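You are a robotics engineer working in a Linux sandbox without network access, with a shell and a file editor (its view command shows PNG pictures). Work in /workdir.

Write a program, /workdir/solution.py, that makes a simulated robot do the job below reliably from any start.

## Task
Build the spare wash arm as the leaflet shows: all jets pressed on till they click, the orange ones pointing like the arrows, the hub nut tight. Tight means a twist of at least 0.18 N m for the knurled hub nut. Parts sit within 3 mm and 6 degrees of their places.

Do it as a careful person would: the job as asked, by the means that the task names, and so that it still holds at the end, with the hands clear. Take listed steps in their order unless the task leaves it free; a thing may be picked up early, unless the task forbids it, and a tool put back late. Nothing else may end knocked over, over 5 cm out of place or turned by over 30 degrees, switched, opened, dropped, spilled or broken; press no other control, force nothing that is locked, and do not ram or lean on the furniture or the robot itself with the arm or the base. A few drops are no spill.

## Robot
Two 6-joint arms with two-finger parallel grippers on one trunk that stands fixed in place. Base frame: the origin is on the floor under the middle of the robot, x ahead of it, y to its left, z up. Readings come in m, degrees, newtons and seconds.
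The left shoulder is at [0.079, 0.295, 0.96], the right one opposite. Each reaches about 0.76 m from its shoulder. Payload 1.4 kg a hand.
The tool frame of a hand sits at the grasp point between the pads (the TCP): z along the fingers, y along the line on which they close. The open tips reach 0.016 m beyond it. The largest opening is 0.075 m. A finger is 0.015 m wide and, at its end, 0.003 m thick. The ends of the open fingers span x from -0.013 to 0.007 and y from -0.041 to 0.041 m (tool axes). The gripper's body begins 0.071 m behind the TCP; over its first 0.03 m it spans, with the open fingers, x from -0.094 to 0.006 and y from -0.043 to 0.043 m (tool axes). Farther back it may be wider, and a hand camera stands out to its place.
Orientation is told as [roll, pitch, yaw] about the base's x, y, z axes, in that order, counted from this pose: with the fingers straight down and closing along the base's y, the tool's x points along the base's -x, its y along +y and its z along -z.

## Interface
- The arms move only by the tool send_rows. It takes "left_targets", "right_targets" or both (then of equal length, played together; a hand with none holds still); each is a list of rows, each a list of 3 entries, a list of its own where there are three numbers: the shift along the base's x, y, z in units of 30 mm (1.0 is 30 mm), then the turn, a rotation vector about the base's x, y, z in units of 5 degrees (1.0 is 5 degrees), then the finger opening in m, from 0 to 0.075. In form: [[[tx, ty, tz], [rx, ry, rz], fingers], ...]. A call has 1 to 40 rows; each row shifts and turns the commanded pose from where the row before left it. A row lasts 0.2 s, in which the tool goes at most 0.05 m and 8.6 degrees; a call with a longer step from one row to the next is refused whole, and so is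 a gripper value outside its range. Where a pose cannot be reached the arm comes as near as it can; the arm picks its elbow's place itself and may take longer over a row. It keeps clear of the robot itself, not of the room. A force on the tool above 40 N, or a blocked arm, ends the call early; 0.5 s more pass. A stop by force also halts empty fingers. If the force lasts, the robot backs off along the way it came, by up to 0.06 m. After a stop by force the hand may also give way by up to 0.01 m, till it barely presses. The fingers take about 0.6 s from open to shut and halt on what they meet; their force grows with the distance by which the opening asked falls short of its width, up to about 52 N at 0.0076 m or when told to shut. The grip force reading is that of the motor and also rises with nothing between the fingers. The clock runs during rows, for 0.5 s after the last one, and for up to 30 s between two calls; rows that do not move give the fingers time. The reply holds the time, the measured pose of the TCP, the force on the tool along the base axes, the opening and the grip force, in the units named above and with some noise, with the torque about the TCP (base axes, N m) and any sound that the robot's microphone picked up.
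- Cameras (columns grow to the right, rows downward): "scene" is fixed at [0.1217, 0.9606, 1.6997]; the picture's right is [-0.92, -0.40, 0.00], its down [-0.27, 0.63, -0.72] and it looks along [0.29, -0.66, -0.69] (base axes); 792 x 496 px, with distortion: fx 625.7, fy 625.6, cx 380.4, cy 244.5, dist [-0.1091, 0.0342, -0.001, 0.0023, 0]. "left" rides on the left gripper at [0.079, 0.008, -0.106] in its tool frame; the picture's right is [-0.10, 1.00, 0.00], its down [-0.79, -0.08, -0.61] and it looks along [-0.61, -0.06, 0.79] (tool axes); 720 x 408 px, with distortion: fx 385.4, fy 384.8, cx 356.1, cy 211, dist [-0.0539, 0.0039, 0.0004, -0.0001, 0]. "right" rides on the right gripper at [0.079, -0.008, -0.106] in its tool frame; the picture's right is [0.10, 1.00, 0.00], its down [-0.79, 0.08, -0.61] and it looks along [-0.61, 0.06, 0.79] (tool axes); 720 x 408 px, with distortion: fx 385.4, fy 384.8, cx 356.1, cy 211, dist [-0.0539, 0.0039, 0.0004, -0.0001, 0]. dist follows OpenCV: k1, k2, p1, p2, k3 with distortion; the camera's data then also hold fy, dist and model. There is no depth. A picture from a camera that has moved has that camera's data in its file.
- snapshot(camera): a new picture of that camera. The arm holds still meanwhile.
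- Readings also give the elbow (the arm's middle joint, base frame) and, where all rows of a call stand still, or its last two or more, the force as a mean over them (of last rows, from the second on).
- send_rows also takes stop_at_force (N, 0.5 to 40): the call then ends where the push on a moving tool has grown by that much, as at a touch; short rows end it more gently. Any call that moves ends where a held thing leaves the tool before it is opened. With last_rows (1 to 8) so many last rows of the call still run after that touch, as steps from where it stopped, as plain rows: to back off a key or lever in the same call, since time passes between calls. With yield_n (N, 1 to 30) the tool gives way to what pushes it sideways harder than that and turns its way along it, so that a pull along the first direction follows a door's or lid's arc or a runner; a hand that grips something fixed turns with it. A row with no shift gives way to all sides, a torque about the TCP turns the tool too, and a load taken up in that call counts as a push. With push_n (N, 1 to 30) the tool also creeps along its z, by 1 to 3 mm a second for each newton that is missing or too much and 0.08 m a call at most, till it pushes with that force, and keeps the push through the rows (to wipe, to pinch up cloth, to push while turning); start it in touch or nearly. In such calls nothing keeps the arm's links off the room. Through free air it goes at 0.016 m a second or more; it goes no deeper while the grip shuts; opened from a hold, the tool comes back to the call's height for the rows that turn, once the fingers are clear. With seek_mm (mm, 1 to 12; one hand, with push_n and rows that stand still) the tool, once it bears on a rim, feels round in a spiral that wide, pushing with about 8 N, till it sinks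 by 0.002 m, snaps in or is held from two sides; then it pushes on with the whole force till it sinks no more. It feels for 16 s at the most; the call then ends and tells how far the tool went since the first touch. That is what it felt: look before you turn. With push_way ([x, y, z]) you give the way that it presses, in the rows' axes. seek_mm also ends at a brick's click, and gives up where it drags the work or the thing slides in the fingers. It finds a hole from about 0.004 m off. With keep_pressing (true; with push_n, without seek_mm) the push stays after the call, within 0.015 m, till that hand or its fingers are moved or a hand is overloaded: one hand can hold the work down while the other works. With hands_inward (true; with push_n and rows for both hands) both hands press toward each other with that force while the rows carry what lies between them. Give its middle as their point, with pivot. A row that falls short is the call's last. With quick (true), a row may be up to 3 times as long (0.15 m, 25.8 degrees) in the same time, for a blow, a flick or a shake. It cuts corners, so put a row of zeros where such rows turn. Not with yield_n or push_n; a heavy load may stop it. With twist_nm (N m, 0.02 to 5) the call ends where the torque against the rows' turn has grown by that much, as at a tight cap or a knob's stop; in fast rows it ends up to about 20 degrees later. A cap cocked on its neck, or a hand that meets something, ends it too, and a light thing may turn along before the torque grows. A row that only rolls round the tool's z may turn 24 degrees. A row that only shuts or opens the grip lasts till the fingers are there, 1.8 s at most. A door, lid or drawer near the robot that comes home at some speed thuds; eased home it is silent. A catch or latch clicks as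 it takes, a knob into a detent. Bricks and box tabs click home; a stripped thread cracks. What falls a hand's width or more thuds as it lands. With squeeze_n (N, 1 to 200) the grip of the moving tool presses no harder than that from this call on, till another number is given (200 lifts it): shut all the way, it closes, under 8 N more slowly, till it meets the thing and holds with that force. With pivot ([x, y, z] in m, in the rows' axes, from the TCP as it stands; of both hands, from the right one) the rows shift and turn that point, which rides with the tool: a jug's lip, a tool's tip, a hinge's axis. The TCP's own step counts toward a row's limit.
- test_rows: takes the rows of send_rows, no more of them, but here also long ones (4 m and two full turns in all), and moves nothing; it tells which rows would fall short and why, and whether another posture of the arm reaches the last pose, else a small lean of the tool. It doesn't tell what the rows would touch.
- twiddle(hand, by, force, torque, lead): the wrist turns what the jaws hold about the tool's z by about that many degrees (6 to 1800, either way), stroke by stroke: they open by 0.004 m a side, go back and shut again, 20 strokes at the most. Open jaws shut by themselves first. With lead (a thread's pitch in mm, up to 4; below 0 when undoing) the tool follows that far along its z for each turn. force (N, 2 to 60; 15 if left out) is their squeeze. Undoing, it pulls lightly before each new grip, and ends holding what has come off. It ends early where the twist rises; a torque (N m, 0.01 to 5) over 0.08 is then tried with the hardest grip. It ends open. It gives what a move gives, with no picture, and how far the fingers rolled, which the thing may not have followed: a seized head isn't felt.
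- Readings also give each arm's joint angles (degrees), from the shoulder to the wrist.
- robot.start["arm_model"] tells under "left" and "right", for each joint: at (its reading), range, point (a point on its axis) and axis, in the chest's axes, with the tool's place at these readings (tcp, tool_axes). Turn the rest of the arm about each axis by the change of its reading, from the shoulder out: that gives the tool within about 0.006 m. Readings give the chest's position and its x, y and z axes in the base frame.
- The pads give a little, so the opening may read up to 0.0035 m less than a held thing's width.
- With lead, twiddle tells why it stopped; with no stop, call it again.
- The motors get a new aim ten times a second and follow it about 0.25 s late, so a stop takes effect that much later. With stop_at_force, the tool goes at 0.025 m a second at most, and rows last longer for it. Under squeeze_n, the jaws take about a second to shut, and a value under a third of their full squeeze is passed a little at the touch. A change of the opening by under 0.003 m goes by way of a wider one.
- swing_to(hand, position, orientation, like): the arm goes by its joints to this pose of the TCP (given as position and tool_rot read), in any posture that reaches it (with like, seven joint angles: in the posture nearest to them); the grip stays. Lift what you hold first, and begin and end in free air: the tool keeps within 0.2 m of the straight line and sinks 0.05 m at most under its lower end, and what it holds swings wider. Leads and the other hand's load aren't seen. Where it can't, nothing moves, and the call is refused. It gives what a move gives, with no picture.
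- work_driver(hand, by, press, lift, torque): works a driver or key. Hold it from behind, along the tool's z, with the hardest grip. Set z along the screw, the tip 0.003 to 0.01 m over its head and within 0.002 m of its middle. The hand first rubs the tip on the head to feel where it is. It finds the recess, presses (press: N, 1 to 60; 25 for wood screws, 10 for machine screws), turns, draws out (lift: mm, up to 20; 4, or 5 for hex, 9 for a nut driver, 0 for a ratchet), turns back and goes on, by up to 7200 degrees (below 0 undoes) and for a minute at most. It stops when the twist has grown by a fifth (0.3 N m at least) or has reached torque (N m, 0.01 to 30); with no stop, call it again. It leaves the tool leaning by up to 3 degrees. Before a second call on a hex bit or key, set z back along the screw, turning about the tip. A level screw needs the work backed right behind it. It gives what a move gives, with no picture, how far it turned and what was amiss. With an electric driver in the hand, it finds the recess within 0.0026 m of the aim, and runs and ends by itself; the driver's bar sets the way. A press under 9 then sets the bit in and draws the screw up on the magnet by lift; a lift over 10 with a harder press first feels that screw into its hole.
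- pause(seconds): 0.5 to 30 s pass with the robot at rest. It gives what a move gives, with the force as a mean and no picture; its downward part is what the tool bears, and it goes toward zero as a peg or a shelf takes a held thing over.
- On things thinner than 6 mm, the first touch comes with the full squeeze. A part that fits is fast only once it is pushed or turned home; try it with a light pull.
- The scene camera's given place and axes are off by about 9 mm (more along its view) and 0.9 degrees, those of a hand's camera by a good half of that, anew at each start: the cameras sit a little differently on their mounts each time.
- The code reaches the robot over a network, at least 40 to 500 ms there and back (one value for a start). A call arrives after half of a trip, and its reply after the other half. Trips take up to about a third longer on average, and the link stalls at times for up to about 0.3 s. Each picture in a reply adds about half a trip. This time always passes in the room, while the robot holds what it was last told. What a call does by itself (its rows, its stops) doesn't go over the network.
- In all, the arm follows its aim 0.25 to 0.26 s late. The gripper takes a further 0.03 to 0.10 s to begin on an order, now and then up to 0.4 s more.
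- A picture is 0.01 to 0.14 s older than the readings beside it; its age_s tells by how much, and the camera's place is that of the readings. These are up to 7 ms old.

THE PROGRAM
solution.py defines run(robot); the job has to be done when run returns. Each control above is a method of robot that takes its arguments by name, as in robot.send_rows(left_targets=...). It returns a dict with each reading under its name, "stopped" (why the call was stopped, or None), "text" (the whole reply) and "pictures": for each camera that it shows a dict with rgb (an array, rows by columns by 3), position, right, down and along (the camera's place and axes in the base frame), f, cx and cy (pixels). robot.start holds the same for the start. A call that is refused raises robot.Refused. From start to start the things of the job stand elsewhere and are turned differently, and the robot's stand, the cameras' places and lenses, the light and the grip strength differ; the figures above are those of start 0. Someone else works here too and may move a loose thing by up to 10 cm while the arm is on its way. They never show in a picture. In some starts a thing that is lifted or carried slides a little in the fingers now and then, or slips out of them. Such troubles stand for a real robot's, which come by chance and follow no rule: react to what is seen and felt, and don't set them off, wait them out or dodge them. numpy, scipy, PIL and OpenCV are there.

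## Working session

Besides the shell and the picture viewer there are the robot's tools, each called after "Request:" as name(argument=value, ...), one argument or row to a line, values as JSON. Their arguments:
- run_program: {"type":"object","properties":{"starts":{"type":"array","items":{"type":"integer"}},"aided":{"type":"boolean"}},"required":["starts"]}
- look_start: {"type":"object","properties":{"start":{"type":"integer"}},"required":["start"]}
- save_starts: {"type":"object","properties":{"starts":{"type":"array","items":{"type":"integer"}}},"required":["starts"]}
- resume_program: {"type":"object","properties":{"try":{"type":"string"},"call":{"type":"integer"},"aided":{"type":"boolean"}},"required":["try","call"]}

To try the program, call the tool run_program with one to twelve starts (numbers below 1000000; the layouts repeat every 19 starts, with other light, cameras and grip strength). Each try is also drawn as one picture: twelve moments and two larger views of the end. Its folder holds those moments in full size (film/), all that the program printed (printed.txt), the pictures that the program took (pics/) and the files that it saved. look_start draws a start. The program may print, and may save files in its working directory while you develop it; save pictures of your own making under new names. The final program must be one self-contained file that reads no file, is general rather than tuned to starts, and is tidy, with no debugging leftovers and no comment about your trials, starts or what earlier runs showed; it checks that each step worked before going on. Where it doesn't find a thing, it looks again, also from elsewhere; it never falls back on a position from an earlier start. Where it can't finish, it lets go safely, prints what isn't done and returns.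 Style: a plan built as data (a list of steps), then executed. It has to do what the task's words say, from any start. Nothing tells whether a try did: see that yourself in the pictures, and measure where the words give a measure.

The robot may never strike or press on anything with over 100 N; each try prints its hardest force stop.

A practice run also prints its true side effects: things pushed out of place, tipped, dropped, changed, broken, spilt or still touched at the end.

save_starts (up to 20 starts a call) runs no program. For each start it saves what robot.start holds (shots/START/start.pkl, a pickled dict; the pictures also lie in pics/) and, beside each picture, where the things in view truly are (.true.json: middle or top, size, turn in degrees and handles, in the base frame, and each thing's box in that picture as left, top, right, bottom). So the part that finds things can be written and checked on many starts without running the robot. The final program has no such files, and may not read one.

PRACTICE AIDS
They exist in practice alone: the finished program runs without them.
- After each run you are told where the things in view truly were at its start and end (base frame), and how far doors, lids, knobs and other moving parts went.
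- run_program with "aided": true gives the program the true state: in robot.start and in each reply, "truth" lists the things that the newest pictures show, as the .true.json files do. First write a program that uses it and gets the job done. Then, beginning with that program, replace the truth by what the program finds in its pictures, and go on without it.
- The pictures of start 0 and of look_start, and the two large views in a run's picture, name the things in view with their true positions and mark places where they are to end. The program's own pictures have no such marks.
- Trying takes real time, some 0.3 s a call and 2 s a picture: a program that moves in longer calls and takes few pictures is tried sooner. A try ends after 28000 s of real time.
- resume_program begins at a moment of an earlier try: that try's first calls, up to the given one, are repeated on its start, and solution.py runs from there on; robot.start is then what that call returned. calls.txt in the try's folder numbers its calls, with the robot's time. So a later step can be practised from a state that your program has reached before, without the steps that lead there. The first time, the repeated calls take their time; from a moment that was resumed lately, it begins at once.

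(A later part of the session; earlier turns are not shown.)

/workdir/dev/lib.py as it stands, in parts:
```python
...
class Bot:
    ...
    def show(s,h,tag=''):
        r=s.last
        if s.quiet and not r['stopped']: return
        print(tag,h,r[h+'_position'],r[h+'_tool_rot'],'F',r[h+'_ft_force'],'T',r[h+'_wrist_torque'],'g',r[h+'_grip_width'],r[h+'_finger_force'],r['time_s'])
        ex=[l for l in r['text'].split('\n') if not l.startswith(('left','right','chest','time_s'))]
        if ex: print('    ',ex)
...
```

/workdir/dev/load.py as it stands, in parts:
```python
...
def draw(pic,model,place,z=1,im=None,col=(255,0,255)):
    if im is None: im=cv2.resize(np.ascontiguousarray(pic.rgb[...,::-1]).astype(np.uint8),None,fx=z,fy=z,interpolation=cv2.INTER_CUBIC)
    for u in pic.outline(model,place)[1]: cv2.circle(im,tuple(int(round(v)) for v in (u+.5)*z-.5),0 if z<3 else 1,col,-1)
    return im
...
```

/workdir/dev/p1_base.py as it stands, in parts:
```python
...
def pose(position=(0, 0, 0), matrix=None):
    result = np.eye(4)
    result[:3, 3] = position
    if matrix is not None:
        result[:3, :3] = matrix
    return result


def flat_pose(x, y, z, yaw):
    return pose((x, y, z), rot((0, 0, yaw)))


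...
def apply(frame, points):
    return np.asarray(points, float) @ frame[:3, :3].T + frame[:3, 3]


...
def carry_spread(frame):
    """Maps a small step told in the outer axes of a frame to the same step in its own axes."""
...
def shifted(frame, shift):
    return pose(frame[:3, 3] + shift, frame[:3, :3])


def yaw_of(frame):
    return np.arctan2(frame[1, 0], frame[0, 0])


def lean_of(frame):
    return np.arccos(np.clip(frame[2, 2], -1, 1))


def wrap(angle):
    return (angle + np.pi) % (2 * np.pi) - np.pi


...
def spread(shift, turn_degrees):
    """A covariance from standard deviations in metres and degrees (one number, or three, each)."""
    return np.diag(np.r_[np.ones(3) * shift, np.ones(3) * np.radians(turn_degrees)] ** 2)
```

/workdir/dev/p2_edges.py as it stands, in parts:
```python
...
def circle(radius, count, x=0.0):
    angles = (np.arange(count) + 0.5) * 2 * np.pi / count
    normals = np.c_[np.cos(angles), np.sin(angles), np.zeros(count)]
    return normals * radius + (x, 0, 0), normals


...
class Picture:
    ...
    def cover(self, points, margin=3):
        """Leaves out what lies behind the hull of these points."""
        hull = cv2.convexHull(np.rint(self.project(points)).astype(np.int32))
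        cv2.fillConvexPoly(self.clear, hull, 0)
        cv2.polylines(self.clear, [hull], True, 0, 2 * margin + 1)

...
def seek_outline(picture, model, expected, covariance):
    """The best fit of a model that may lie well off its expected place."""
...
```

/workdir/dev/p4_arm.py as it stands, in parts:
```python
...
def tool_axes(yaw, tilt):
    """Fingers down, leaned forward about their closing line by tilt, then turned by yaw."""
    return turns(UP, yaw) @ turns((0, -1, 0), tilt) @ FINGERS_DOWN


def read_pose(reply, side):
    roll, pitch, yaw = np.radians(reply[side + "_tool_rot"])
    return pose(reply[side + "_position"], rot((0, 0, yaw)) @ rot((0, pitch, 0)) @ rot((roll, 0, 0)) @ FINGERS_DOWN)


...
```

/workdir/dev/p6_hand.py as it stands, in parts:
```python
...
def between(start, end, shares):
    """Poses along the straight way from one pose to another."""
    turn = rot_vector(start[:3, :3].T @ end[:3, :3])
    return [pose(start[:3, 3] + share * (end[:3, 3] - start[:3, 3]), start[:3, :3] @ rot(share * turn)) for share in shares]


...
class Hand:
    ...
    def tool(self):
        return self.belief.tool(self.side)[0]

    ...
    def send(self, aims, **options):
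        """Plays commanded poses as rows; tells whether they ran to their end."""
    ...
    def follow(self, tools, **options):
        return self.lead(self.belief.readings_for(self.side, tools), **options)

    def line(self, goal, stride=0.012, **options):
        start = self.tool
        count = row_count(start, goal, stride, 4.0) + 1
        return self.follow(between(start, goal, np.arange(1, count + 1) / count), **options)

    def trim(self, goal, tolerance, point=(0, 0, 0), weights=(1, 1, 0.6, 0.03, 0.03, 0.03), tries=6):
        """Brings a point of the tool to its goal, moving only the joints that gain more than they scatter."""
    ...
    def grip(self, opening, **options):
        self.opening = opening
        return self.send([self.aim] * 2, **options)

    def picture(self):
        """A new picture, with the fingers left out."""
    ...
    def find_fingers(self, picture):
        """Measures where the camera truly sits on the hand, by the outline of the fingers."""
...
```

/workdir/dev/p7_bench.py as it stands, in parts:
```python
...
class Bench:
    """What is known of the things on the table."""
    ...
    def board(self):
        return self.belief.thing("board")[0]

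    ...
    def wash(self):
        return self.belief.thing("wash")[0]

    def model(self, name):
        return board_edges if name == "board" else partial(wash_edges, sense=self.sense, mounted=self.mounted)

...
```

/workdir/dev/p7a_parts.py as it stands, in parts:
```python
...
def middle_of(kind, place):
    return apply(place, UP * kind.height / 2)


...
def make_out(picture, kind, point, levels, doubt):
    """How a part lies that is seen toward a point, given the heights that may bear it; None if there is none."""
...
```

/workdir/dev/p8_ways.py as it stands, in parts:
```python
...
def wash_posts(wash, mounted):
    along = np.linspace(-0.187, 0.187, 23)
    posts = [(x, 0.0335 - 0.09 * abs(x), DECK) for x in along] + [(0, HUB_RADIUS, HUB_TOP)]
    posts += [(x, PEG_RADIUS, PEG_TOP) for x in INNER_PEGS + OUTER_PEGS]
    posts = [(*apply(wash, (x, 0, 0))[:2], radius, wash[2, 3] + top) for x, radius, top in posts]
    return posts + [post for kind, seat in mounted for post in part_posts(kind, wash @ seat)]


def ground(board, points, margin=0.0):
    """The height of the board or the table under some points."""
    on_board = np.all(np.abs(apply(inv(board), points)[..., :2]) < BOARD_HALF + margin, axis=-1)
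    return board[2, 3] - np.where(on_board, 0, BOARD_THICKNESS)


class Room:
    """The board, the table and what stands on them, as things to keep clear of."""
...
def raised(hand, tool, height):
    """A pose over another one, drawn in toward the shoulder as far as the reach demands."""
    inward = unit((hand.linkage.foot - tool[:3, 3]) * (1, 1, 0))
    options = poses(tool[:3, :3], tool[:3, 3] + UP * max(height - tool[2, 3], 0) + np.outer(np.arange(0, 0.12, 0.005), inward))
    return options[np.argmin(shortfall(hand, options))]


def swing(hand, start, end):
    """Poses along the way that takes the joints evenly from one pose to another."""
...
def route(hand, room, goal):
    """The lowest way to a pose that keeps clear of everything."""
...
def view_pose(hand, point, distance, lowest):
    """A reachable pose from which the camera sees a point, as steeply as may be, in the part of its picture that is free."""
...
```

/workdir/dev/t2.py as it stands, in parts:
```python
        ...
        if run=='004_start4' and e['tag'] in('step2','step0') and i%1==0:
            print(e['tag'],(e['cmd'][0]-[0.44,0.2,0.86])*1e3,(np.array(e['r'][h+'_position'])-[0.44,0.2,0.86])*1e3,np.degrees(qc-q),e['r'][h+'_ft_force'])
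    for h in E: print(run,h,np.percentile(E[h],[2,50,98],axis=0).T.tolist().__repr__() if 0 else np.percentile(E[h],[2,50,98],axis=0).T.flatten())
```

```bash
cd /workdir/dev; cat p7a_parts.py p8_ways.py; cat load.py data.py t18.py survey_collect.py
```

```text
# ---------------------------------------------------------------- finding loose parts

# The ranges of log(red / green), log(blue / green) and log(green) within which a colour may be a part's.
SHADES = {
    "blue": ((-2, -0.15), (0.17, 2), (0, 6)), "orange": ((0.15, 1.4), (-3, -0.5), (3.3, 6)),
    "red": ((0.55, 3), (-0.75, 0.3), (0, 6)), "yellow": ((-0.15, 0.25), (-3, -0.48), (4.3, 6)),
    "white": ((-0.15, 0.12), (-0.16, 0.15), (4.95, 6)), "black": ((-0.3, 0.22), (-0.17, 0.3), (0, 5.15)),
}


def has_shade(colours, tone):
    red, green, blue = np.moveaxis(np.log(np.maximum(colours, 0) + 4), -1, 0)
    return np.all([(low < value) & (value < high) for value, (low, high) in zip((red - green, blue - green, green), SHADES[tone])], axis=0)


def blobs(view, kind, cell):
    """The places in a top view that stand out like a kind of part, the clearest first."""
    colours, shown, points = view
    radii = np.hypot(*np.mgrid[-20:21, -20:21]) * cell

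    def mean_over(inner, outer):
        kernel = ((radii >= inner) & (radii <= outer)).astype(np.float32)
        total, share = (cv2.filter2D(layer.astype(np.float32), -1, kernel / kernel.sum(), borderType=cv2.BORDER_CONSTANT)
                        for layer in (colours * shown[..., None], shown))
        return total / np.maximum(share, 0.01)[..., None], share

    inside, share = mean_over(kind.bore + 0.001 if kind.bore else 0, kind.radius - 0.001)
    around, _ = mean_over(kind.radius + 0.004, kind.radius + 0.012)
    contrast = (inside - around) @ TONE_MIX[TONE_NAMES.index(kind.tone)] * has_shade(inside, kind.tone) * (share > 0.6)
    contrast = contrast.astype(np.float32)
    peaks = (contrast > 8) & (contrast == cv2.dilate(contrast, (radii < kind.radius + 0.008).astype(np.uint8)))
    return points[peaks][np.argsort(-contrast[peaks])]


@lru_cache(maxsize=None)
def stances(kind):
    """The ways that a part may lie: a name, how likely it is, its doubt in degrees, and the turns to try."""
    ways = np.radians(np.arange(0, 360, 30))
    spins = turns(UP, ways if kind is DRIVE_JET else [0])
    free = 12 if kind is DRIVE_JET else 0.1
    leans = [rot(lean * np.array([np.cos(way), np.sin(way), 0])) for way in ways[::2] for lean in (0.3, 0.6)]
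    result = [("flat", 1.0, (0.3, 0.3, free), list(spins)), ("leaning", 0.9, (9, 9, free), [a @ b for a in leans for b in spins])]
    if not kind.bore:
        rolls = turns(UP, np.radians([75, 180, -75] if kind is DRIVE_JET else [0]))
        result += [("lying", 0.94, (12 if kind is DRIVE_JET else 15, 8 if kind is DRIVE_JET else 1, free),
                    [a @ rot((0, np.pi / 2, 0)) @ b for a in turns(UP, ways) for b in rolls]),
                   ("upturned", 0.9, (0.3, 0.3, free), [rot((np.pi, 0, 0)) @ spin for spin in spins])]
    return result


def half_height(kind, matrix):
    return kind.radius * np.sin(lean_of(matrix)) + kind.height / 2 * abs(matrix[2, 2])


def middle_of(kind, place):
    return apply(place, UP * kind.height / 2)


def shows_shade(picture, kind, place):
    """Whether a part's colour is seen where it would be (in the camera's axes)."""
    points = circle((kind.radius + kind.bore) / 2 if kind.bore else 0.0065, 16)[0]
    pixels = picture.project(apply(place, points + UP * kind.height * (inv(place)[2, 3] > 0)))
    pixels = pixels[picture.shows(pixels)]
    return len(pixels) >= 7 and has_shade(picture.colours(pixels), kind.tone).mean() > 0.45


Sighting = namedtuple("Sighting", "kind stance place score")


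def make_out(picture, kind, point, levels, doubt):
    """How a part lies that is seen toward a point, given the heights that may bear it; None if there is none."""
    eye, view, model = picture.camera[:3, 3], inv(picture.camera), partial(part_edges, kind)
    pixels_per_metre = picture.focal[0] / apply(view, point)[2]
    best = Sighting(kind, None, None, 0.0)
    for stance, liking, turn_doubt, matrices in stances(kind):
        if best.score > 0.87 * liking or (stance == "leaning" and best.score > 0.7 and len(levels(point, kind)) == 1):
            continue
        guesses = []
        for level in levels(point, kind)[:1 if stance == "leaning" else 3]:
            for matrix in matrices:
                middle = eye + (point - eye) * (level + half_height(kind, matrix) - eye[2]) / (point[2] - eye[2])
                guesses.append(view @ pose(middle - matrix[:, 2] * kind.height / 2, matrix))
        slid = slide_outline(picture, model, guesses, 0.011 * pixels_per_metre, 1 if pixels_per_metre < 1700 else 2)
        for start, guess in slid[:3]:
            level = np.kron(np.eye(2), (picture.camera @ guess)[:3, :3].T)
            covariance = level @ spread((0.008, 0.008, 0.003 if stance == "leaning" else 0.0003), 0) @ level.T
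            fit = fit_outline(picture, model, start, guess, covariance + spread(0, turn_doubt) + doubt(guess), (4, 3, 2, 2))
            if fit.count > 24 and shows_shade(picture, kind, fit.place):
                score = liking * fit.support / (1 + (fit.strain / 5) ** 4)
                best = max(best, Sighting(kind, stance, picture.camera @ fit.place, score), key=lambda sighting: sighting.score)
    return best if best.score > 0.45 else None


# ---------------------------------------------------------------- room to move

YAWS, TILTS = np.radians(np.arange(0, 360, 10)), np.radians(np.arange(-30, 55, 5))
AXES = tool_axes(YAWS[:, None], TILTS[None, :])


def poses(matrices, positions):
    result = np.zeros(np.broadcast_shapes(np.shape(matrices)[:-2], np.shape(positions)[:-1]) + (4, 4))
    result[..., :3, :3], result[..., :3, 3], result[..., 3, 3] = matrices, positions, 1
    return result


def hand_points(opening):
    """Balls that cover a hand, as rows of a middle (in the tool's axes) and a radius."""
    lines = [np.linspace(a, b, 3)[:2] for line in (FINGER_OUTER, FINGER_PAD, FINGER_BACK) for a, b in zip(line, line[1:])]
    finger = np.vstack(lines + [FINGER_OUTER[-1], FINGER_BACK[-1]])
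    fingers = np.vstack([finger_points(finger, side, opening) for side in (-1, 1)])
    body = [(x, y, z, 0.01) for x in (-0.094, -0.06, -0.027, 0.006) for y in (-0.043, 0, 0.043) for z in (-0.071, -0.1)]
    camera = [(0.079, 0, -0.106, 0.032), (0.04, 0, -0.115, 0.02)]
    return np.vstack([np.c_[fingers, 0.06 * (TIP - fingers[:, 2])], body, camera])


def part_posts(kind, place):
    """Upright posts that cover a part, as rows of x, y, radius and the height of the top."""
    lean = lean_of(place)
    middle = apply(place, UP * kind.height / 2)
    top = middle[2] + kind.radius * np.sin(lean) + kind.height / 2 * abs(np.cos(lean))
    posts = [(*middle[:2], kind.radius + 0.003 * np.sin(lean), top)]
    if kind is DRIVE_JET:
        nozzle = apply(place, (0.0155, 0, 0.0115))
        posts.append((*nozzle[:2], 0.0065, nozzle[2] + 0.005))
    return posts


def wash_posts(wash, mounted):
    along = np.linspace(-0.187, 0.187, 23)
    posts = [(x, 0.0335 - 0.09 * abs(x), DECK) for x in along] + [(0, HUB_RADIUS, HUB_TOP)]
    posts += [(x, PEG_RADIUS, PEG_TOP) for x in INNER_PEGS + OUTER_PEGS]
    posts = [(*apply(wash, (x, 0, 0))[:2], radius, wash[2, 3] + top) for x, radius, top in posts]
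    return posts + [post for kind, seat in mounted for post in part_posts(kind, wash @ seat)]


def ground(board, points, margin=0.0):
    """The height of the board or the table under some points."""
    on_board = np.all(np.abs(apply(inv(board), points)[..., :2]) < BOARD_HALF + margin, axis=-1)
    return board[2, 3] - np.where(on_board, 0, BOARD_THICKNESS)


class Room:
    """The board, the table and what stands on them, as things to keep clear of."""

    def __init__(self, board, posts):
        self.board, self.posts = board, np.array(posts).reshape(-1, 4)

    def clearance(self, tools, balls):
        """For each tool pose, how far the balls stay from the ground, and how far from everything else."""
        points = np.einsum("nij,mj->nmi", tools[:, :3, :3], balls[:, :3]) + tools[:, None, :3, 3]
        floor = (points[..., 2] - ground(self.board, points, 0.002) - balls[:, 3]).min(axis=1)
        local = apply(inv(self.board), points)
        rest = (np.minimum(BOARD_HALF[1] + 0.02 - local[..., 1], BOARD_HALF[0] + 0.3 - np.abs(local[..., 0])) - balls[:, 3]).min(axis=1)
        for x, y, radius, top in self.posts:
            near = np.flatnonzero(np.hypot(tools[:, 0, 3] - x, tools[:, 1, 3] - y) < 0.2)
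            if len(near):
                beside = np.hypot(points[near, :, 0] - x, points[near, :, 1] - y) - radius
                rest[near] = np.minimum(rest[near], (np.maximum(beside, points[near, :, 2] - top + 0.004) - balls[:, 3]).min(axis=1))
        return floor, rest


def shortfall(hand, tools):
    """How far these tool poses are from lying well within the arm's reach, in radians of its joints."""
    wrist = np.linalg.norm((tools[..., :3, 3] - 0.25 * tools[..., :3, 2] - hand.linkage.foot)[..., :2], axis=-1)
    return np.maximum(np.maximum(0.07 - hand.room(tools), 3 * (0.17 - wrist)), 0)


def raised(hand, tool, height):
    """A pose over another one, drawn in toward the shoulder as far as the reach demands."""
    inward = unit((hand.linkage.foot - tool[:3, 3]) * (1, 1, 0))
    options = poses(tool[:3, :3], tool[:3, 3] + UP * max(height - tool[2, 3], 0) + np.outer(np.arange(0, 0.12, 0.005), inward))
    return options[np.argmin(shortfall(hand, options))]


def swing(hand, start, end):
    """Poses along the way that takes the joints evenly from one pose to another."""
    first, last = hand.belief.true_joints(hand.side, np.array([start, end]))
    count = max(row_count(start, end, 0.03), int(np.degrees(np.abs(last - first).max()) / 6) + 1) + 1
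    shares = np.arange(1, count + 1) / count
    shares = 0.6 * shares + 0.4 * (1 - np.cos(np.pi * shares)) / 2
    return [hand.belief.tool_at(hand.side, first + share * (last - first)) for share in shares]


def route(hand, room, goal):
    """The lowest way to a pose that keeps clear of everything."""
    start, balls = hand.tool, hand_points(hand.width)

    def clearance(tools):
        return np.minimum(*room.clearance(np.array(tools), balls)).min()

    direct = swing(hand, start, goal)
    if clearance(direct) > min(0.015, clearance([start, goal]) - 0.002):
        return direct
    for height in room.board[2, 3] + np.array([0.05, 0.07, 0.09, 0.11, 0.14, 0.18]):
        over_start, over_goal = raised(hand, start, height), raised(hand, goal, height)
        across = [over_start] + swing(hand, over_start, over_goal)
        if clearance(across) > 0.015:
            break
    up, down = row_count(start, over_start, 0.02), row_count(over_goal, goal, 0.015)
    return between(start, over_start, np.arange(1, up) / up) + across + between(over_goal, goal, np.arange(1, down + 1) / down)


def view_pose(hand, point, distance, lowest):
    """A reachable pose from which the camera sees a point, as steeply as may be, in the part of its picture that is free."""
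    sight = hand.mount[:3, :3] @ unit(np.array([0, -0.3, 1]))
    tools = poses(AXES, point - AXES @ (hand.mount[:3, 3] + distance * sight)).reshape(-1, 4, 4)
    slant = np.arccos(-tools[:, 2, :3] @ sight)
    turn = np.abs(wrap(np.arctan2(-tools[:, 0, 1], tools[:, 1, 1]) - np.arctan2(*(point - hand.linkage.foot)[1::-1]) / 2))
    cost = 30 * shortfall(hand, tools) + 100 * np.maximum(lowest - tools[:, 2, 3], 0) + np.maximum(slant, 0.2) + 0.4 * turn
    return raised(hand, tools[np.argmin(cost)], lowest)
import glob,pickle,time,sys,os
os.environ['OMP_NUM_THREADS']='1';os.environ['OPENBLAS_NUM_THREADS']='1'
for _f in sorted(glob.glob('/workdir/dev/p[0-9]*_*.py')):
    if not _f.endswith('0.py'): exec(compile(open(_f).read(),_f,'exec'))
np.set_printoptions(precision=2,suppress=True,linewidth=200)
def draw(pic,model,place,z=1,im=None,col=(255,0,255)):
    if im is None: im=cv2.resize(np.ascontiguousarray(pic.rgb[...,::-1]).astype(np.uint8),None,fx=z,fy=z,interpolation=cv2.INTER_CUBIC)
    for u in pic.outline(model,place)[1]: cv2.circle(im,tuple(int(round(v)) for v in (u+.5)*z-.5),0 if z<3 else 1,col,-1)
    return im
def crop(im,c,r):
    im=cv2.copyMakeBorder(im,r,r,r,r,cv2.BORDER_CONSTANT); x,y=int(np.clip(c[0],0,im.shape[1]-2*r)),int(np.clip(c[1],0,im.shape[0]-2*r))
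    return im[y:y+2*r,x:x+2*r].copy()
def grid(ims,n,out='/tmp/a.png'):
    ims=list(ims)
    while len(ims)%n: ims.append(ims[0]*0)
    cv2.imwrite(out,np.vstack([np.hstack(ims[i:i+n]) for i in range(0,len(ims),n)]))
exec(open('/workdir/dev/load.py').read())
K={'round jet':ROUND_JET,'drive jet':DRIVE_JET,'slip ring':SLIP_RING,'bearing collar':COLLAR,'hub seal':SEAL,'knurled hub nut':NUT}
def surveys():
    for d in sorted(glob.glob('/workdir/runs/007_*')+glob.glob('/workdir/runs/009_*')):
        D=pickle.load(open(d+'/log.pkl','rb'))
        B=[t for t in D['truth'] if t['name']=='green work board'][0];B=flat_pose(*B['centre'][:2],0.748,-np.pi/2)
        parts=[]
        for t in D['truth']:
            if t['name'] in K:
                c=apply(inv(B),t['centre'])
                if not any(k is K[t['name']] and np.linalg.norm(c-c2)<0.01 for k,c2,_ in parts): parts.append((K[t['name']],c,t))
        for e in D['log']:
            p=Picture(e['pic']);p.camera=e['camera']
            for hull in finger_hulls(e['width']): p.cover(apply(inv(e['mount']),hull))
            yield d.split('_')[-1],e,p,parts
exec(open('/workdir/dev/data.py').read())
R=[];tt=0;n=0
for name,e,p,parts in surveys():
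    if len(sys.argv)>1 and name not in sys.argv[1:]: continue
    B=e['board'];t0=time.time()
    view=top_view(p,shifted(B,UP*0.008),np.arange(-0.48,0.48,0.002),np.arange(-0.23,0.19,0.002))
    def levels(point,kind): return np.unique(ground(B,point+np.vstack([circle(kind.radius+0.006,12)[0],[0,0,0]])))
    doubt=lambda g:spread(0.0007,0.1)
    S=[];nb=0
    for k in K.values():
        for pt in blobs(view,k,0.002)[:8]:
            nb+=1;s=make_out(p,k,pt,levels,doubt)
            if s: S.append(s)
    tt+=time.time()-t0;n+=1
    V=inv(p.camera)@B;used=set()
    for s in S:
        c=apply(inv(B),middle_of(s.kind,s.place)+(s.place[:3,0]*0.0055 if s.kind is DRIVE_JET else 0))
        d,i=min((np.linalg.norm(c-c2),i) for i,(k,c2,t) in enumerate(parts) if k is s.kind);t=parts[i][2]
        px=p.project(apply(inv(p.camera),[middle_of(s.kind,s.place)]))[0]
        if d<0.015:
            used.add(i);want='flat' if t['tilt']<5 else 'leaning' if t['tilt']<60 else 'lying'
            dy=np.degrees(wrap(yaw_of(inv(B)@s.place)-np.radians(t['yaw']))) if s.kind is DRIVE_JET else 0
            R.append(('ok' if want==s.stance and abs(dy)<15 else 'stance',s.kind.name,s.score,d,dy))
            if R[-1][0]!='ok': print(name,n%10,'stance',s.kind.name,want,s.stance,round(s.score,2),round(d*1e3),round(dy),px.round())
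        else: R.append(('false',s.kind.name,s.score,d,0));print(name,n%10,'FALSE',s.kind.name,s.stance,round(s.score,2),c,px.round())
    for i,(k,c,t) in enumerate(parts):
        u=p.project(apply(V,c+circle(k.radius,8)[0]))
        if i not in used and p.shows(u).all(): R.append(('miss',k.name,0,0,0));print(name,n%10,'MISS',k.name,t['tilt'],u.mean(0).round())
for k in K.values():
    r=[x for x in R if x[1]==k.name];ok=np.array([x[2:] for x in r if x[0]=='ok'])
    print(k.name,{w:sum(x[0]==w for x in r) for w in('ok','stance','false','miss')},'score',np.percentile(ok[:,0],[0,5,50]),'d',np.percentile(ok[:,1],[50,95,100])*1e3,'yaw',ok[:,2].std())
print(tt/n)
exec(open('/workdir/dev/load.py').read())
def run(robot):
    b=Bench(robot);LOG=[];T={}
    class Spy:
        start=robot.start
        def snapshot(s,camera):
            r=robot.snapshot(camera=camera);s.pic=r['pictures'][camera]
            for t in r['truth']: T[(t['name'],tuple(t['centre']))]=t
            return r
        def send_rows(s,**k):
            r=robot.send_rows(**k)
            ex=[l for l in r['text'].split('\n') if not l.startswith(('left_','right_','chest','time_s')) and 'joints allow' not in l]
            if ex: print(ex)
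            return r
    spy=Spy()
    for h in b.hands: h.robot=spy
    def go(h,goal):
        room=Room(b.board,wash_posts(b.wash,[])) if 'wash' in b.found else None
        h.follow(route(h,room,goal) if room else swing(h,h.tool,goal))
        return gap(h.tool,goal)[:3]*1e3
    def park(h): go(h,pose((0.27,h.sign*0.36,0.98),tool_axes(0,0)))
    def look(h,tag,e):
        p=b.look(h)
        if min(f.support for f in p.fits.values())<0.8 or np.abs(e).max()>8: print(h.side,tag,e,[(n,round(float(f.support),2),f.count,round(float(f.strain),1)) for n,f in p.fits.items()],b.belief.mean[54:]*1e3)
        LOG.append(dict(side=h.side,tag=tag,pic=spy.pic,camera=p.camera,mount=h.mount,width=h.width,board=b.board,wash=b.wash))
    for h,o in (b.hands,b.hands[::-1]):
        park(o)
        e=go(h,pose((0.38,h.sign*0.14,1.0),tool_axes(-h.sign*0.25,0.1)))
        f=h.find_fingers(h.picture());h.mount=inv(f.place);f.support<0.85 and print('fingers',f.support,h.mount[:3,3]*1e3)
        look(h,'over',e)
        if 'wash' not in b.found:
            e=go(h,pose((0.48,h.sign*0.08,1.0),tool_axes(-h.sign*0.3,0.35)));look(h,'over2',e)
        for u,v in((-0.13,0.14),(0.01,0.1),(0.01,0.3),(-0.13,0.34)):
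            e=go(h,view_pose(h,apply(b.board,(-h.sign*v,u,0)),0.33,b.board[2,3]+0.12));look(h,'survey',e)
    pickle.dump(dict(log=LOG,truth=list(T.values())),open('log.pkl','wb'))
```

View /workdir/start0/pics/000_scene.png

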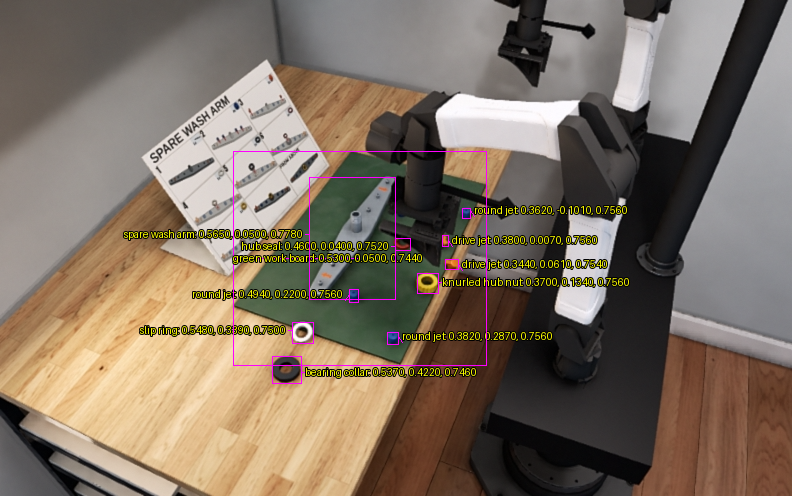

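```bash
cd /workdir; cat > /tmp/l.py <<'E'
import json,glob,sys
for s in map(int,sys.argv[1:]):
    T={}
    for f in glob.glob(f'/workdir/shots/{s}/pics/*.true.json'):
        d=json.load(open(f))
        for t in (d if isinstance(d,list) else d.get('things',d)):
            T[(t['name'],tuple(t['centre']))]=t
    print(s,'; '.join(f"{t['name'].split()[-2][:5] if 'jet' in t['name'] else t['name'].split()[-1]} {t['centre'][0]:.3f},{t['centre'][1]:.3f}"+(f" T{t['tilt']:.0f}" if t.get('tilt',0)>3 else '')+(f" y{t['yaw']:.0f}" if 'drive' in t['name'] else '') for t in sorted(T.values(),key=lambda t:t['name'])))
E
python3 /tmp/l.py 4 6 9 13 15; python3 -c "
import json,glob
print(open(sorted(glob.glob('/workdir/shots/4/pics/*.true.json'))[1]).read()[:900])"
```

```text
4 collar 0.400,0.070; drive 0.324,0.096 y21; drive 0.443,0.165 y58; board 0.480,0.050; seal 0.441,-0.056; nut 0.308,-0.023; round 0.391,-0.027; round 0.526,0.312; round 0.328,0.029; round 0.327,-0.074; ring 0.360,0.306; arm 0.515,0.050
6 collar 0.386,0.316; drive 0.325,0.166 y170; drive 0.335,-0.121 y-64; board 0.480,0.050; seal 0.375,-0.002; nut 0.375,-0.070; round 0.434,0.011; round 0.322,-0.044; round 0.325,0.048; round 0.523,-0.220; ring 0.447,0.217; arm 0.515,0.050
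9 collar 0.369,0.398; drive 0.428,0.394 y179; drive 0.449,0.030 y-71; board 0.480,0.050; seal 0.437,0.156; nut 0.361,-0.260; round 0.392,-0.022; round 0.372,0.297; round 0.302,-0.119; round 0.326,-0.202; ring 0.321,0.001; arm 0.515,0.050
13 collar 0.411,0.135; drive 0.505,0.280 y-65; drive 0.388,0.015 y137; board 0.480,0.050; seal 0.305,-0.027; nut 0.307,-0.229 T19; round 0.381,0.370; round 0.324,0.071; round 0.528,-0.242; round 0.431,-0.050; ring 0.331,0.123; arm 0.515,0.050
15 collar 0.421,-0.102; drive 0.501,0.241 y151; drive 0.479,-0.358 y167; board 0.480,0.000; seal 0.340,-0.052; nut 0.319,-0.124; round 0.434,-0.015; round 0.302,0.265; round 0.388,-0.262; round 0.433,-0.303 T90; ring 0.334,0.037; arm 0.515,0.000
{"time_s": 0.0, "things": [{"name": "drive jet", "centre": [0.324, 0.096, 0.756], "size": [0.019, 0.03, 0.016], "yaw": 21.0, "tilt": 0, "foot_top_z": [0.748, 0.764], "box": [582, 69, 624, 97]}, {"name": "slip ring", "centre": [0.36, 0.306, 0.752], "size": [0.04, 0.04, 0.008], "yaw": -46.0, "tilt": 0, "foot_top_z": [0.748, 0.756]}, {"name": "bearing collar", "centre": [0.4, 0.07, 0.754], "size": [0.052, 0.052, 0.012], "yaw": -90.0, "tilt": 0, "foot_top_z": [0.748, 0.76], "box": [508, 132, 568, 186]}, {"name": "hub seal", "centre": [0.441, -0.056, 0.752], "size": [0.037, 0.037, 0.008], "yaw": -165.0, "tilt": 0, "foot_top_z": [0.748, 0.756], "box": [379, 164, 417, 199]}, {"name": "round jet", "centre": [0.391, -0.027, 0.756], "size": [0.019, 0.019, 0.016], "yaw": -137.0, "tilt": 0, "foot_top_z": [0.748, 0.764], "box": [428, 127, 451, 154]}, {"name": "round jet", "centre": [0.526, 0.312, 0.7
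```

```bash
cd /workdir/dev; cat > exp.py <<'E'
exec(open('/workdir/dev/load.py').read())
K={'round jet':ROUND_JET,'drive jet':DRIVE_JET,'slip ring':SLIP_RING,'bearing collar':COLLAR,'hub seal':SEAL,'knurled hub nut':NUT}
class Spy:
    def __init__(s,robot): s.robot=robot;s.start=robot.start;s.T=[];s.quiet=False
    def __getattr__(s,name):
        f=getattr(s.robot,name)
        def g(**k):
            r=f(**k)
            if r.get('truth') and name=='snapshot': s.T=r['truth'];s.ALL.update({(t['name'],tuple(t['centre'])):t for t in r['truth']})
            ex=[l for l in r['text'].split('\n') if l and not l.startswith(('left_','right_','chest','time_s','truth')) and 'joints allow' not in l]
            if ex and name!='snapshot' and not s.quiet: print('   >',' | '.join(ex)[:400])
            return r
        return g
    ALL={}
class X:
    def __init__(s,robot,sides=(0,)):
        s.spy=Spy(robot);s.b=b=Bench(s.spy);s.L,s.R=b.hands;s.n=0
        for i in sides:
            h,o=b.hands[i],b.hands[1-i]
            s.park(o);s.go(h,pose((0.38,h.sign*0.14,1.0),tool_axes(-h.sign*0.25,0.1)))
            h.mount=inv(h.find_fingers(h.picture()).place);b.look(h)
            for u,v in((-0.13,0.14),(0.01,0.1)):
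                s.go(h,view_pose(h,apply(b.board,(-h.sign*v,u,0)),0.33,b.board[2,3]+0.12));b.look(h)
        B=[t for t in s.spy.ALL.values() if t['name']=='green work board'][0];s.B=flat_pose(*B['centre'][:2],0.748,-np.pi/2)
    def world(s,xyz): return apply(s.b.board@inv(s.B),xyz)
    def true(s,name,near=None):
        c=[t for t in s.spy.T if name in t['name']]
        if near is not None: c=sorted(c,key=lambda t:np.linalg.norm(s.world(t['centre'])-near))[:1]
        return [(t['centre'],t['yaw'],t['tilt']) for t in c]
    def go(s,h,goal):
        b=s.b;room=Room(b.board,wash_posts(b.wash,b.mounted)) if 'wash' in b.found else None
        if h.load is not None:
            a=raised(h,h.tool,b.board[2,3]+0.085);c=raised(h,goal,b.board[2,3]+0.085)
            h.follow(between(h.tool,a,np.arange(1,6)/5)+swing(h,a,c)+between(c,goal,np.arange(1,6)/5))
        else: h.follow(route(h,room,goal) if room else swing(h,h.tool,goal))
    def park(s,h): s.go(h,pose((0.27,h.sign*0.36,0.98),tool_axes(0,0)))
    def look(s,h):
        p=h.picture()
        if h.load is not None:
            kind,H=h.load;ex=inv(h.mount)@H;c=carry_spread(H)
            f=seek_outline(p,partial(part_edges,kind),ex,c@spread((0.002,0.0004,0.0015),(1,3,1))@c.T+spread(0,(0,0,5 if kind is DRIVE_JET else 0)))
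            p.held=f
            if f.support>0.6: h.load=kind,h.mount@f.place
            pts=np.vstack([circle(kind.radius,16)[0]+UP*z for z in(0,kind.height)])
            p.cover(apply(inv(h.mount)@h.load[1],pts))
        h.picture=lambda:p
        s.b.look(h);del h.picture
        return p
    def shot(s,h,p,tag):
        s.n+=1;p.clear[:]=1;im=draw(p,s.b.model('wash'),inv(p.camera)@s.b.wash,2)
        if h.load is not None: draw(p,partial(part_edges,h.load[0]),inv(h.mount)@h.load[1],2,im,(0,255,0))
        cv2.imwrite(f'o{s.n:02d}_{tag}.png',im)
    def grasp_pose(s,kind,foot,yaw,tilt,lift=None):
        A=tool_axes(yaw,tilt);x0=-0.001+0.006*np.sin(tilt)
        lift=(0.001 if kind.bore else 0.004) if lift is None else lift
        drop=max((0.0054-x0)*np.sin(tilt),(-0.006-x0)*np.sin(tilt))
        return pose(foot+UP*(lift+drop)-A@(x0,0,TIP),A)
    def find(s,h,kind,near):
        b=s.b;p=s.look(h);lv=lambda pt,k:np.unique(ground(b.board,pt+np.vstack([circle(k.radius+0.002,12)[0],[0,0,0]])))
        return make_out(p,kind,near,lv,lambda g:spread(0.0007,0.1))
    def pick(s,h,kind,xy,yaw,tilt,lift=None,**grip):
        b=s.b;foot=s.world((*xy,0.748));foot[2]=ground(b.board,foot)
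        h.opening=min(2*kind.radius+0.016,WIDEST)
        g=s.grasp_pose(kind,foot,yaw or 0,tilt,lift);s.go(h,shifted(g,-0.07*g[:3,2]))
        t=s.find(h,kind,foot+UP*kind.height/2);loc=inv(b.board)@t.place
        if yaw is None: yaw=wrap(2*yaw_of(t.place))/2
        g=s.grasp_pose(kind,t.place[:3,3],yaw,tilt,lift);h.line(shifted(g,UP*0.025))
        t=s.find(h,kind,middle_of(kind,b.board@loc)) or t
        g=s.grasp_pose(kind,t.place[:3,3],yaw,tilt,lift);h.line(g,0.008);e1=gap(h.tool,g)[:3]*1e3
        h.trim(g,0.001,(0,0,TIP),tries=3);e2=gap(h.tool,g)[:3]*1e3
        H=inv(h.tool)@t.place;h.grip(0.0,**grip);H[1,3]=0;h.load=kind,H
        h.line(shifted(h.tool,UP*0.03));p=s.look(h)
        print('pick',kind.name,t.stance,round(t.score,2),e1,e2,'w',h.width,'F',h.reply[h.side+'_finger_force'],'inhand',round(p.held.support,2),gap(H,h.load[1])*np.r_[[1e3]*3,[57.3]*3])
        s.shot(h,p,'picked')
    def tool_for(s,h,seat,yaw=None):
        kind,H=h.load
        if yaw is None: return seat@inv(H)
        T=pose(seat[:3,3])@inv(H);cur=np.arctan2(-T[0,1],T[1,1])
        return flat_pose(*seat[:3,3],yaw-cur)@inv(H)
    def rel(s,h,seat):
        P=h.tool@h.load[1];return np.r_[(P[:3,3]-(s.b.wash@seat)[:3,3])*1e3,np.degrees(lean_of(P))]
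    def over(s,h,seat,height,yaw,off=(0,0),tol=0.0006):
        goal=lambda z:s.tool_for(h,shifted(s.b.wash@seat,(*off,z)),yaw)
        s.go(h,goal(height+0.02));s.look(h);h.line(goal(height),0.008);p=s.look(h);e=s.rel(h,seat)
        t0=h.reply['time_s'];ok=h.trim(goal(height),tol,h.load[1][:3,3],(1,1,0.3,0.02,0.02,0.005));e1=s.rel(h,seat);p=s.look(h)
        print('over',e,ok,round(h.reply['time_s']-t0,1),e1,s.rel(h,seat),{n:round(float(f.support),2) for n,f in p.fits.items()});s.shot(h,p,'over')
    def state(s,h,seat,tag=''):
        print(tag,s.rel(h,seat),'F',h.reply[h.side+'_ft_force'],'T',h.reply[h.side+'_wrist_torque'],'t',h.reply['time_s'])
    def drop(s,h,back=0.04):
        h.aim=read_pose(h.reply,h.side);h.grip(min(2*h.load[0].radius+0.012,WIDEST));h.load=None;h.line(shifted(h.tool,UP*back))
E
cat > ../solution.py <<'E'
exec(open('/workdir/dev/exp.py').read())
def run(robot):
    x=X(robot);b=x.b;h=x.L
    side=np.sign(b.wash[1,0])
    for xy,px,off in(((0.328,0.029),0.118,0),((0.391,-0.027),0.065,0.002)):
        x.pick(h,ROUND_JET,xy,-0.5,0.25)
        seat=pose((side*px,0,DECK));x.over(h,seat,0.011,-0.3,(0,off))
        start=h.tool;x.state(h,seat)
        h.line(shifted(start,-UP*0.003),0.002);x.state(h,seat)
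        for i in range(12):
            ok=h.send([shifted(h.aim,-UP*0.002)]*3);x.state(h,seat,i)
            if not ok or 'click' in h.reply['text']: break
        p=x.look(h);x.shot(h,p,'pressed');x.state(h,seat);print(x.true('round jet',h.tool[:3,3]),x.true('wash arm'))
        x.drop(h);p=x.look(h);x.shot(h,p,'left');print(x.true('round jet',h.tool[:3,3]),x.true('wash arm'))
E
```

```text
(no output)
```

Request:
run_program(
  starts=[4],
  aided=true,
)

```text
start 4: the program ran to its end; ended at 109 s after 79 calls; force stops 0; side effects: none; picture: runs/010_start4/film.png
truly, at the start (base frame, m): drive jet middle [0.324, 0.096, 0.756], turned 21.0 degrees; slip ring middle [0.36, 0.306, 0.752], turned -46.0 degrees; bearing collar middle [0.4, 0.07, 0.754], turned -90.0 degrees; hub seal middle [0.441, -0.056, 0.752], turned -165.0 degrees; round jet middle [0.391, -0.027, 0.756], turned -137.0 degrees; round jet middle [0.526, 0.312, 0.756], turned -80.0 degrees; round jet middle [0.328, 0.029, 0.756], turned -178.0 degrees; round jet middle [0.327, -0.074, 0.756], turned -27.0 degrees; drive jet middle [0.443, 0.165, 0.756], turned 58.0 degrees; knurled hub nut middle [0.308, -0.023, 0.756], turned 101.0 degrees; green work board middle [0.48, 0.05, 0.744], turned -90.0 degrees; spare wash arm middle [0.515, 0.05, 0.778], turned -90.0 degrees
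truly, at the end (base frame, m): drive jet middle [0.324, 0.096, 0.756], turned 20.0 degrees; slip ring middle [0.36, 0.306, 0.752], turned -47.0 degrees; bearing collar middle [0.4, 0.07, 0.754], turned -90.0 degrees; hub seal middle [0.441, -0.056, 0.752], turned -165.0 degrees; round jet middle [0.516, 0.116, 0.772], turned -124.0 degrees; round jet middle [0.526, 0.312, 0.756], turned -80.0 degrees; round jet middle [0.516, 0.169, 0.772], turned -168.0 degrees; round jet middle [0.327, -0.074, 0.756], turned -27.0 degrees; drive jet middle [0.444, 0.165, 0.756], turned 58.0 degrees; knurled hub nut middle [0.308, -0.023, 0.756], turned 101.0 degrees; spare wash arm middle [0.516, 0.051, 0.778], turned -90.0 degrees; green work board middle [0.48, 0.05, 0.744], turned -90.0 degrees; leaflet middle [0.826, 0.087, 0.873], turned -84.0 degrees
2, 0.6, 2.2] T [0.01, 0.03, -0.02] t 48.5
3 [-0.22  0.3  -0.    0.17] F [0.0, 0.6, 1.5] T [0.0, 0.04, 0.0] t 49.8
4 [-0.04  0.23 -0.3   0.22] F [0.5, -0.1, 3.2] T [0.04, 0.02, -0.02] t 51.0
5 [ 0.08  0.17 -0.5   0.23] F [-1.0, 0.8, 3.2] T [-0.01, 0.06, -0.01] t 52.3
   > heard: snap
6 [ 0.21  0.17 -1.21  0.22] F [-0.8, 0.0, 4.4] T [-0.02, -0.08, -0.08] t 53.5
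7 [ 0.22  0.14 -1.4   0.23] F [-1.1, -0.2, 5.1] T [-0.01, -0.09, -0.02] t 54.8
8 [ 0.29  0.15 -1.62  0.22] F [-1.2, 0.1, 6.2] T [-0.01, -0.12, 0.02] t 56.0
9 [ 0.12  0.15 -1.79  0.22] F [-1.9, 1.1, 6.6] T [0.03, -0.13, 0.0] t 57.3
10 [ 0.21  0.15 -1.88  0.23] F [-1.1, -0.2, 8.4] T [0.0, -0.09, 0.0] t 58.5
11 [ 0.3   0.12 -2.03  0.22] F [-3.2, 0.8, 9.9] T [0.05, -0.06, -0.04] t 59.8
 [ 0.52  0.07 -0.92  0.34] F [-3.2, 0.8, 9.9] T [0.05, -0.06, -0.04] t 59.8
[([0.516, 0.168, 0.772], -168.0, 0)] [([0.515, 0.05, 0.778], -90.0, 0)]
[([0.516, 0.168, 0.772], -168.0, 0)] [([0.515, 0.05, 0.778], -90.0, 0)]
pick round jet flat 0.82 [ 0.82 -0.77  2.03] [ 1.8  -0.39  1.24] w 0.0173 F 50.4 inhand 0.59 [0. 0. 0. 0. 0. 0.]
over [-1.47  2.17 10.83  0.39] True 1.6 [ 0.02  1.69 10.97  0.18] [-0.39  1.77 11.    0.92] {'board': 0.99, 'wash': 0.9}
 [-0.39  1.77 11.    0.92] F [-0.5, -0.4, 0.2] T [0.01, 0.0, 0.01] t 87.8
 [-0.28  1.62  8.82  0.77] F [0.3, 0.3, 0.5] T [0.0, 0.03, 0.03] t 89.9
0 [-0.19  1.6   6.73  0.77] F [-0.7, -1.0, 0.9] T [0.02, 0.04, 0.01] t 91.2
1 [-0.29  1.19  6.23  0.75] F [1.0, -0.6, 1.6] T [-0.01, 0.0, -0.03] t 92.5
2 [-0.66  1.01  4.36  0.84] F [-0.6, 0.0, 0.9] T [-0.01, 0.03, -0.02] t 93.7
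   > heard: snap
3 [-0.42  1.08  0.14  0.96] F [-0.9, -1.1, -1.1] T [0.03, 0.03, 0.03] t 95.0
4 [-0.55  1.2  -0.34  0.95] F [0.1, -0.4, 3.1] T [0.04, -0.02, 0.04] t 96.3
5 [-0.5   1.18 -0.53  0.95] F [-0.4, -0.6, 5.1] T [0.04, -0.02, -0.02] t 97.5
6 [-0.41  1.12 -0.95  0.88] F [0.4, 0.0, 4.8] T [0.1, 0.0, 0.02] t 98.8
7 [-0.41  1.12 -0.95  0.88] F [-0.3, 0.3, 6.4] T [0.09, -0.03, 0.0] t 100.0
8 [-0.77  1.36 -1.48  0.91] F [0.2, -0.6, 6.7] T [0.05, 0.02, -0.03] t 101.3
9 [-0.7   1.36 -1.49  0.9 ] F [-0.5, -0.6, 7.9] T [0.1, 0.02, 0.02] t 102.5
10 [-0.59  1.32 -1.52  0.88] F [-0.9, 0.9, 8.6] T [0.09, 0.02, 0.02] t 103.8
11 [-0.52  1.26 -1.52  0.87] F [0.0, -0.6, 9.3] T [0.12, 0.09, 0.01] t 105.0
 [-0.58  0.55 -0.15  2.99] F [0.0, -0.6, 9.3] T [0.12, 0.09, 0.01] t 105.0
[([0.516, 0.116, 0.772], -124.0, 0)] [([0.516, 0.051, 0.778], -90.0, 0)]
[([0.516, 0.116, 0.772], -124.0, 0)] [([0.516, 0.051, 0.778], -90.0, 0)]
```

```bash
cd /workdir/runs/010_start4; head -12 printed.txt; ls *.png; python3 -c "
import cv2,numpy as np,glob
ims=[cv2.imread(f)[250:816,400:1100] for f in sorted(glob.glob('o0*.png'))]
ims=[cv2.resize(i,None,fx=.7,fy=.7,interpolation=cv2.INTER_AREA) for i in ims]
cv2.imwrite('/tmp/a.png',np.vstack([np.hstack(ims[:4]),np.hstack(ims[4:8])]))"
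```

```text
pick round jet flat 0.77 [-1.78 -1.17 -0.04] [-0.32 -0.67 -0.15] w 0.0177 F 50.2 inhand 0.51 [0. 0. 0. 0. 0. 0.]
over [ 1.63 -0.42 11.98  0.4 ] False 8.1 [-0.17 -0.08  8.56  0.27] [-0.46  0.34  8.71  0.2 ] {'board': 0.99, 'wash': 0.97}
 [-0.46  0.34  8.71  0.2 ] F [-1.0, 0.8, -0.8] T [0.01, -0.04, 0.03] t 42.5
 [-0.62  0.4   6.22  0.15] F [0.8, -0.5, 1.1] T [0.01, 0.05, 0.03] t 44.8
0 [-0.38  0.33  3.93  0.16] F [0.1, -0.6, 0.7] T [0.03, 0.02, -0.02] t 46.0
1 [-0.19  0.27  2.28  0.17] F [0.1, -0.2, 0.2] T [0.01, 0.01, 0.0] t 47.3
2 [-0.32  0.34  0.25  0.17] F [0.2, 0.6, 2.2] T [0.01, 0.03, -0.02] t 48.5
3 [-0.22  0.3  -0.    0.17] F [0.0, 0.6, 1.5] T [0.0, 0.04, 0.0] t 49.8
4 [-0.04  0.23 -0.3   0.22] F [0.5, -0.1, 3.2] T [0.04, 0.02, -0.02] t 51.0
5 [ 0.08  0.17 -0.5   0.23] F [-1.0, 0.8, 3.2] T [-0.01, 0.06, -0.01] t 52.3
   > heard: snap
6 [ 0.21  0.17 -1.21  0.22] F [-0.8, 0.0, 4.4] T [-0.02, -0.08, -0.08] t 53.5
film.png
o01_picked.png
o02_over.png
o03_pressed.png
o04_left.png
o05_picked.png
o06_over.png
o07_pressed.png
o08_left.png
```

View /tmp/a.png

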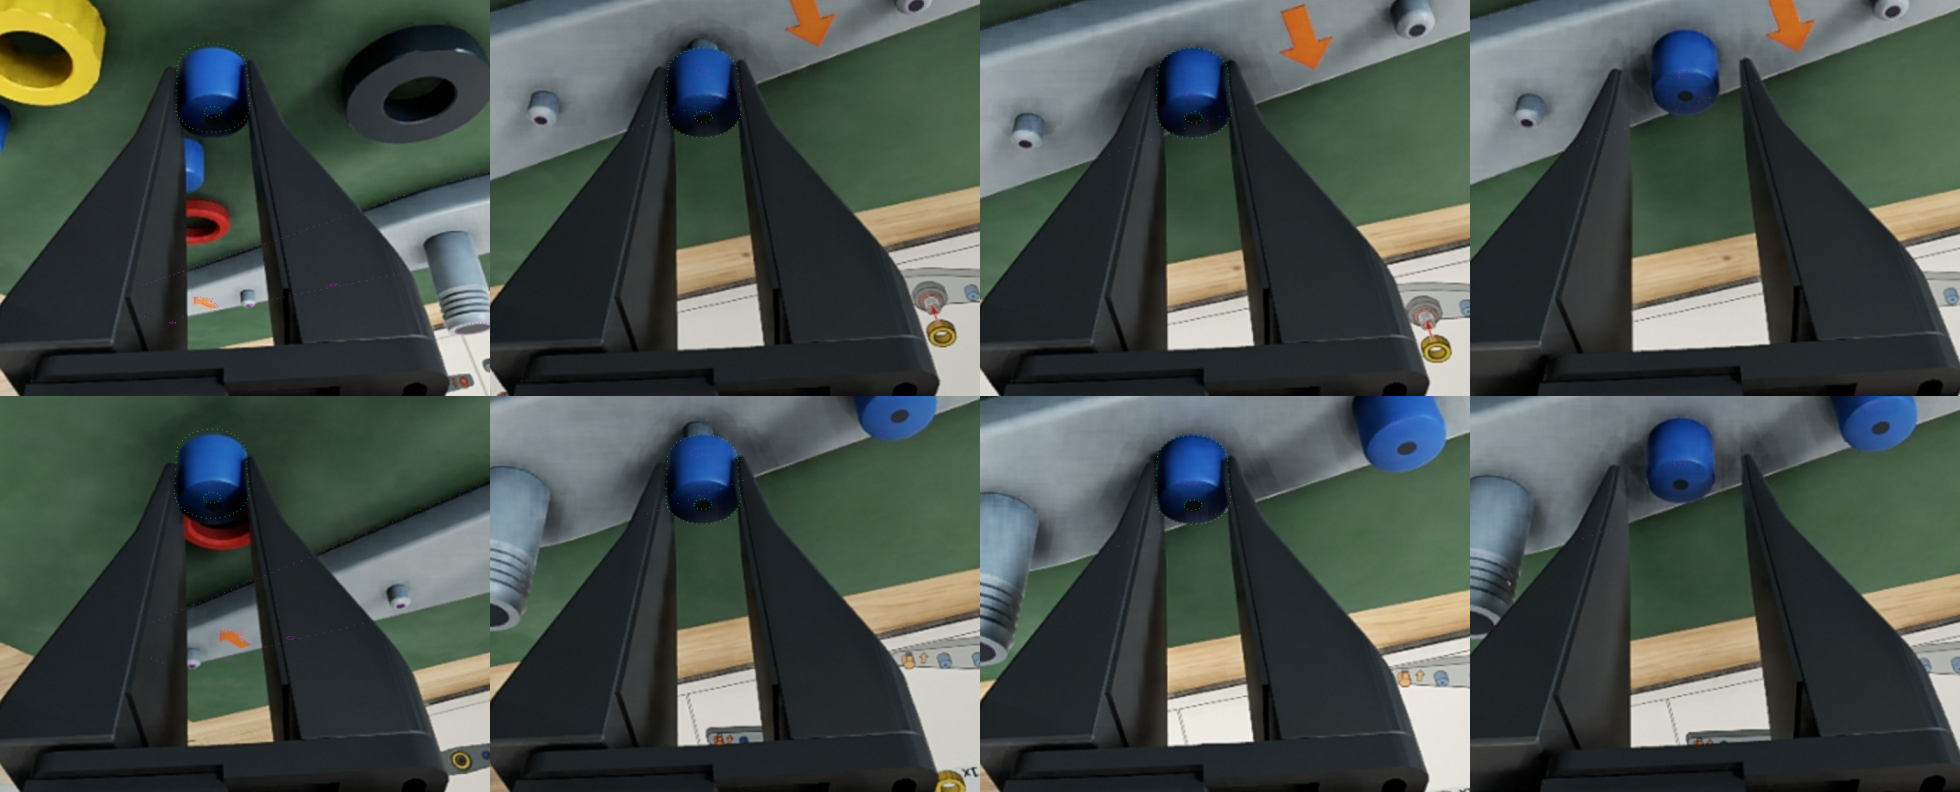

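```bash
cd /workdir/runs/010_start4; python3 -c "
import cv2,numpy as np,glob
ims=[cv2.imread(f)[270:470,620:800] for f in ['o01_picked.png','o02_over.png','o04_left.png','o07_pressed.png']]
ims=[cv2.resize(i,None,fx=2.5,fy=2.5,interpolation=cv2.INTER_NEAREST) for i in ims]
cv2.imwrite('/tmp/a.png',np.hstack(ims))"
```

```text
(no output)
```

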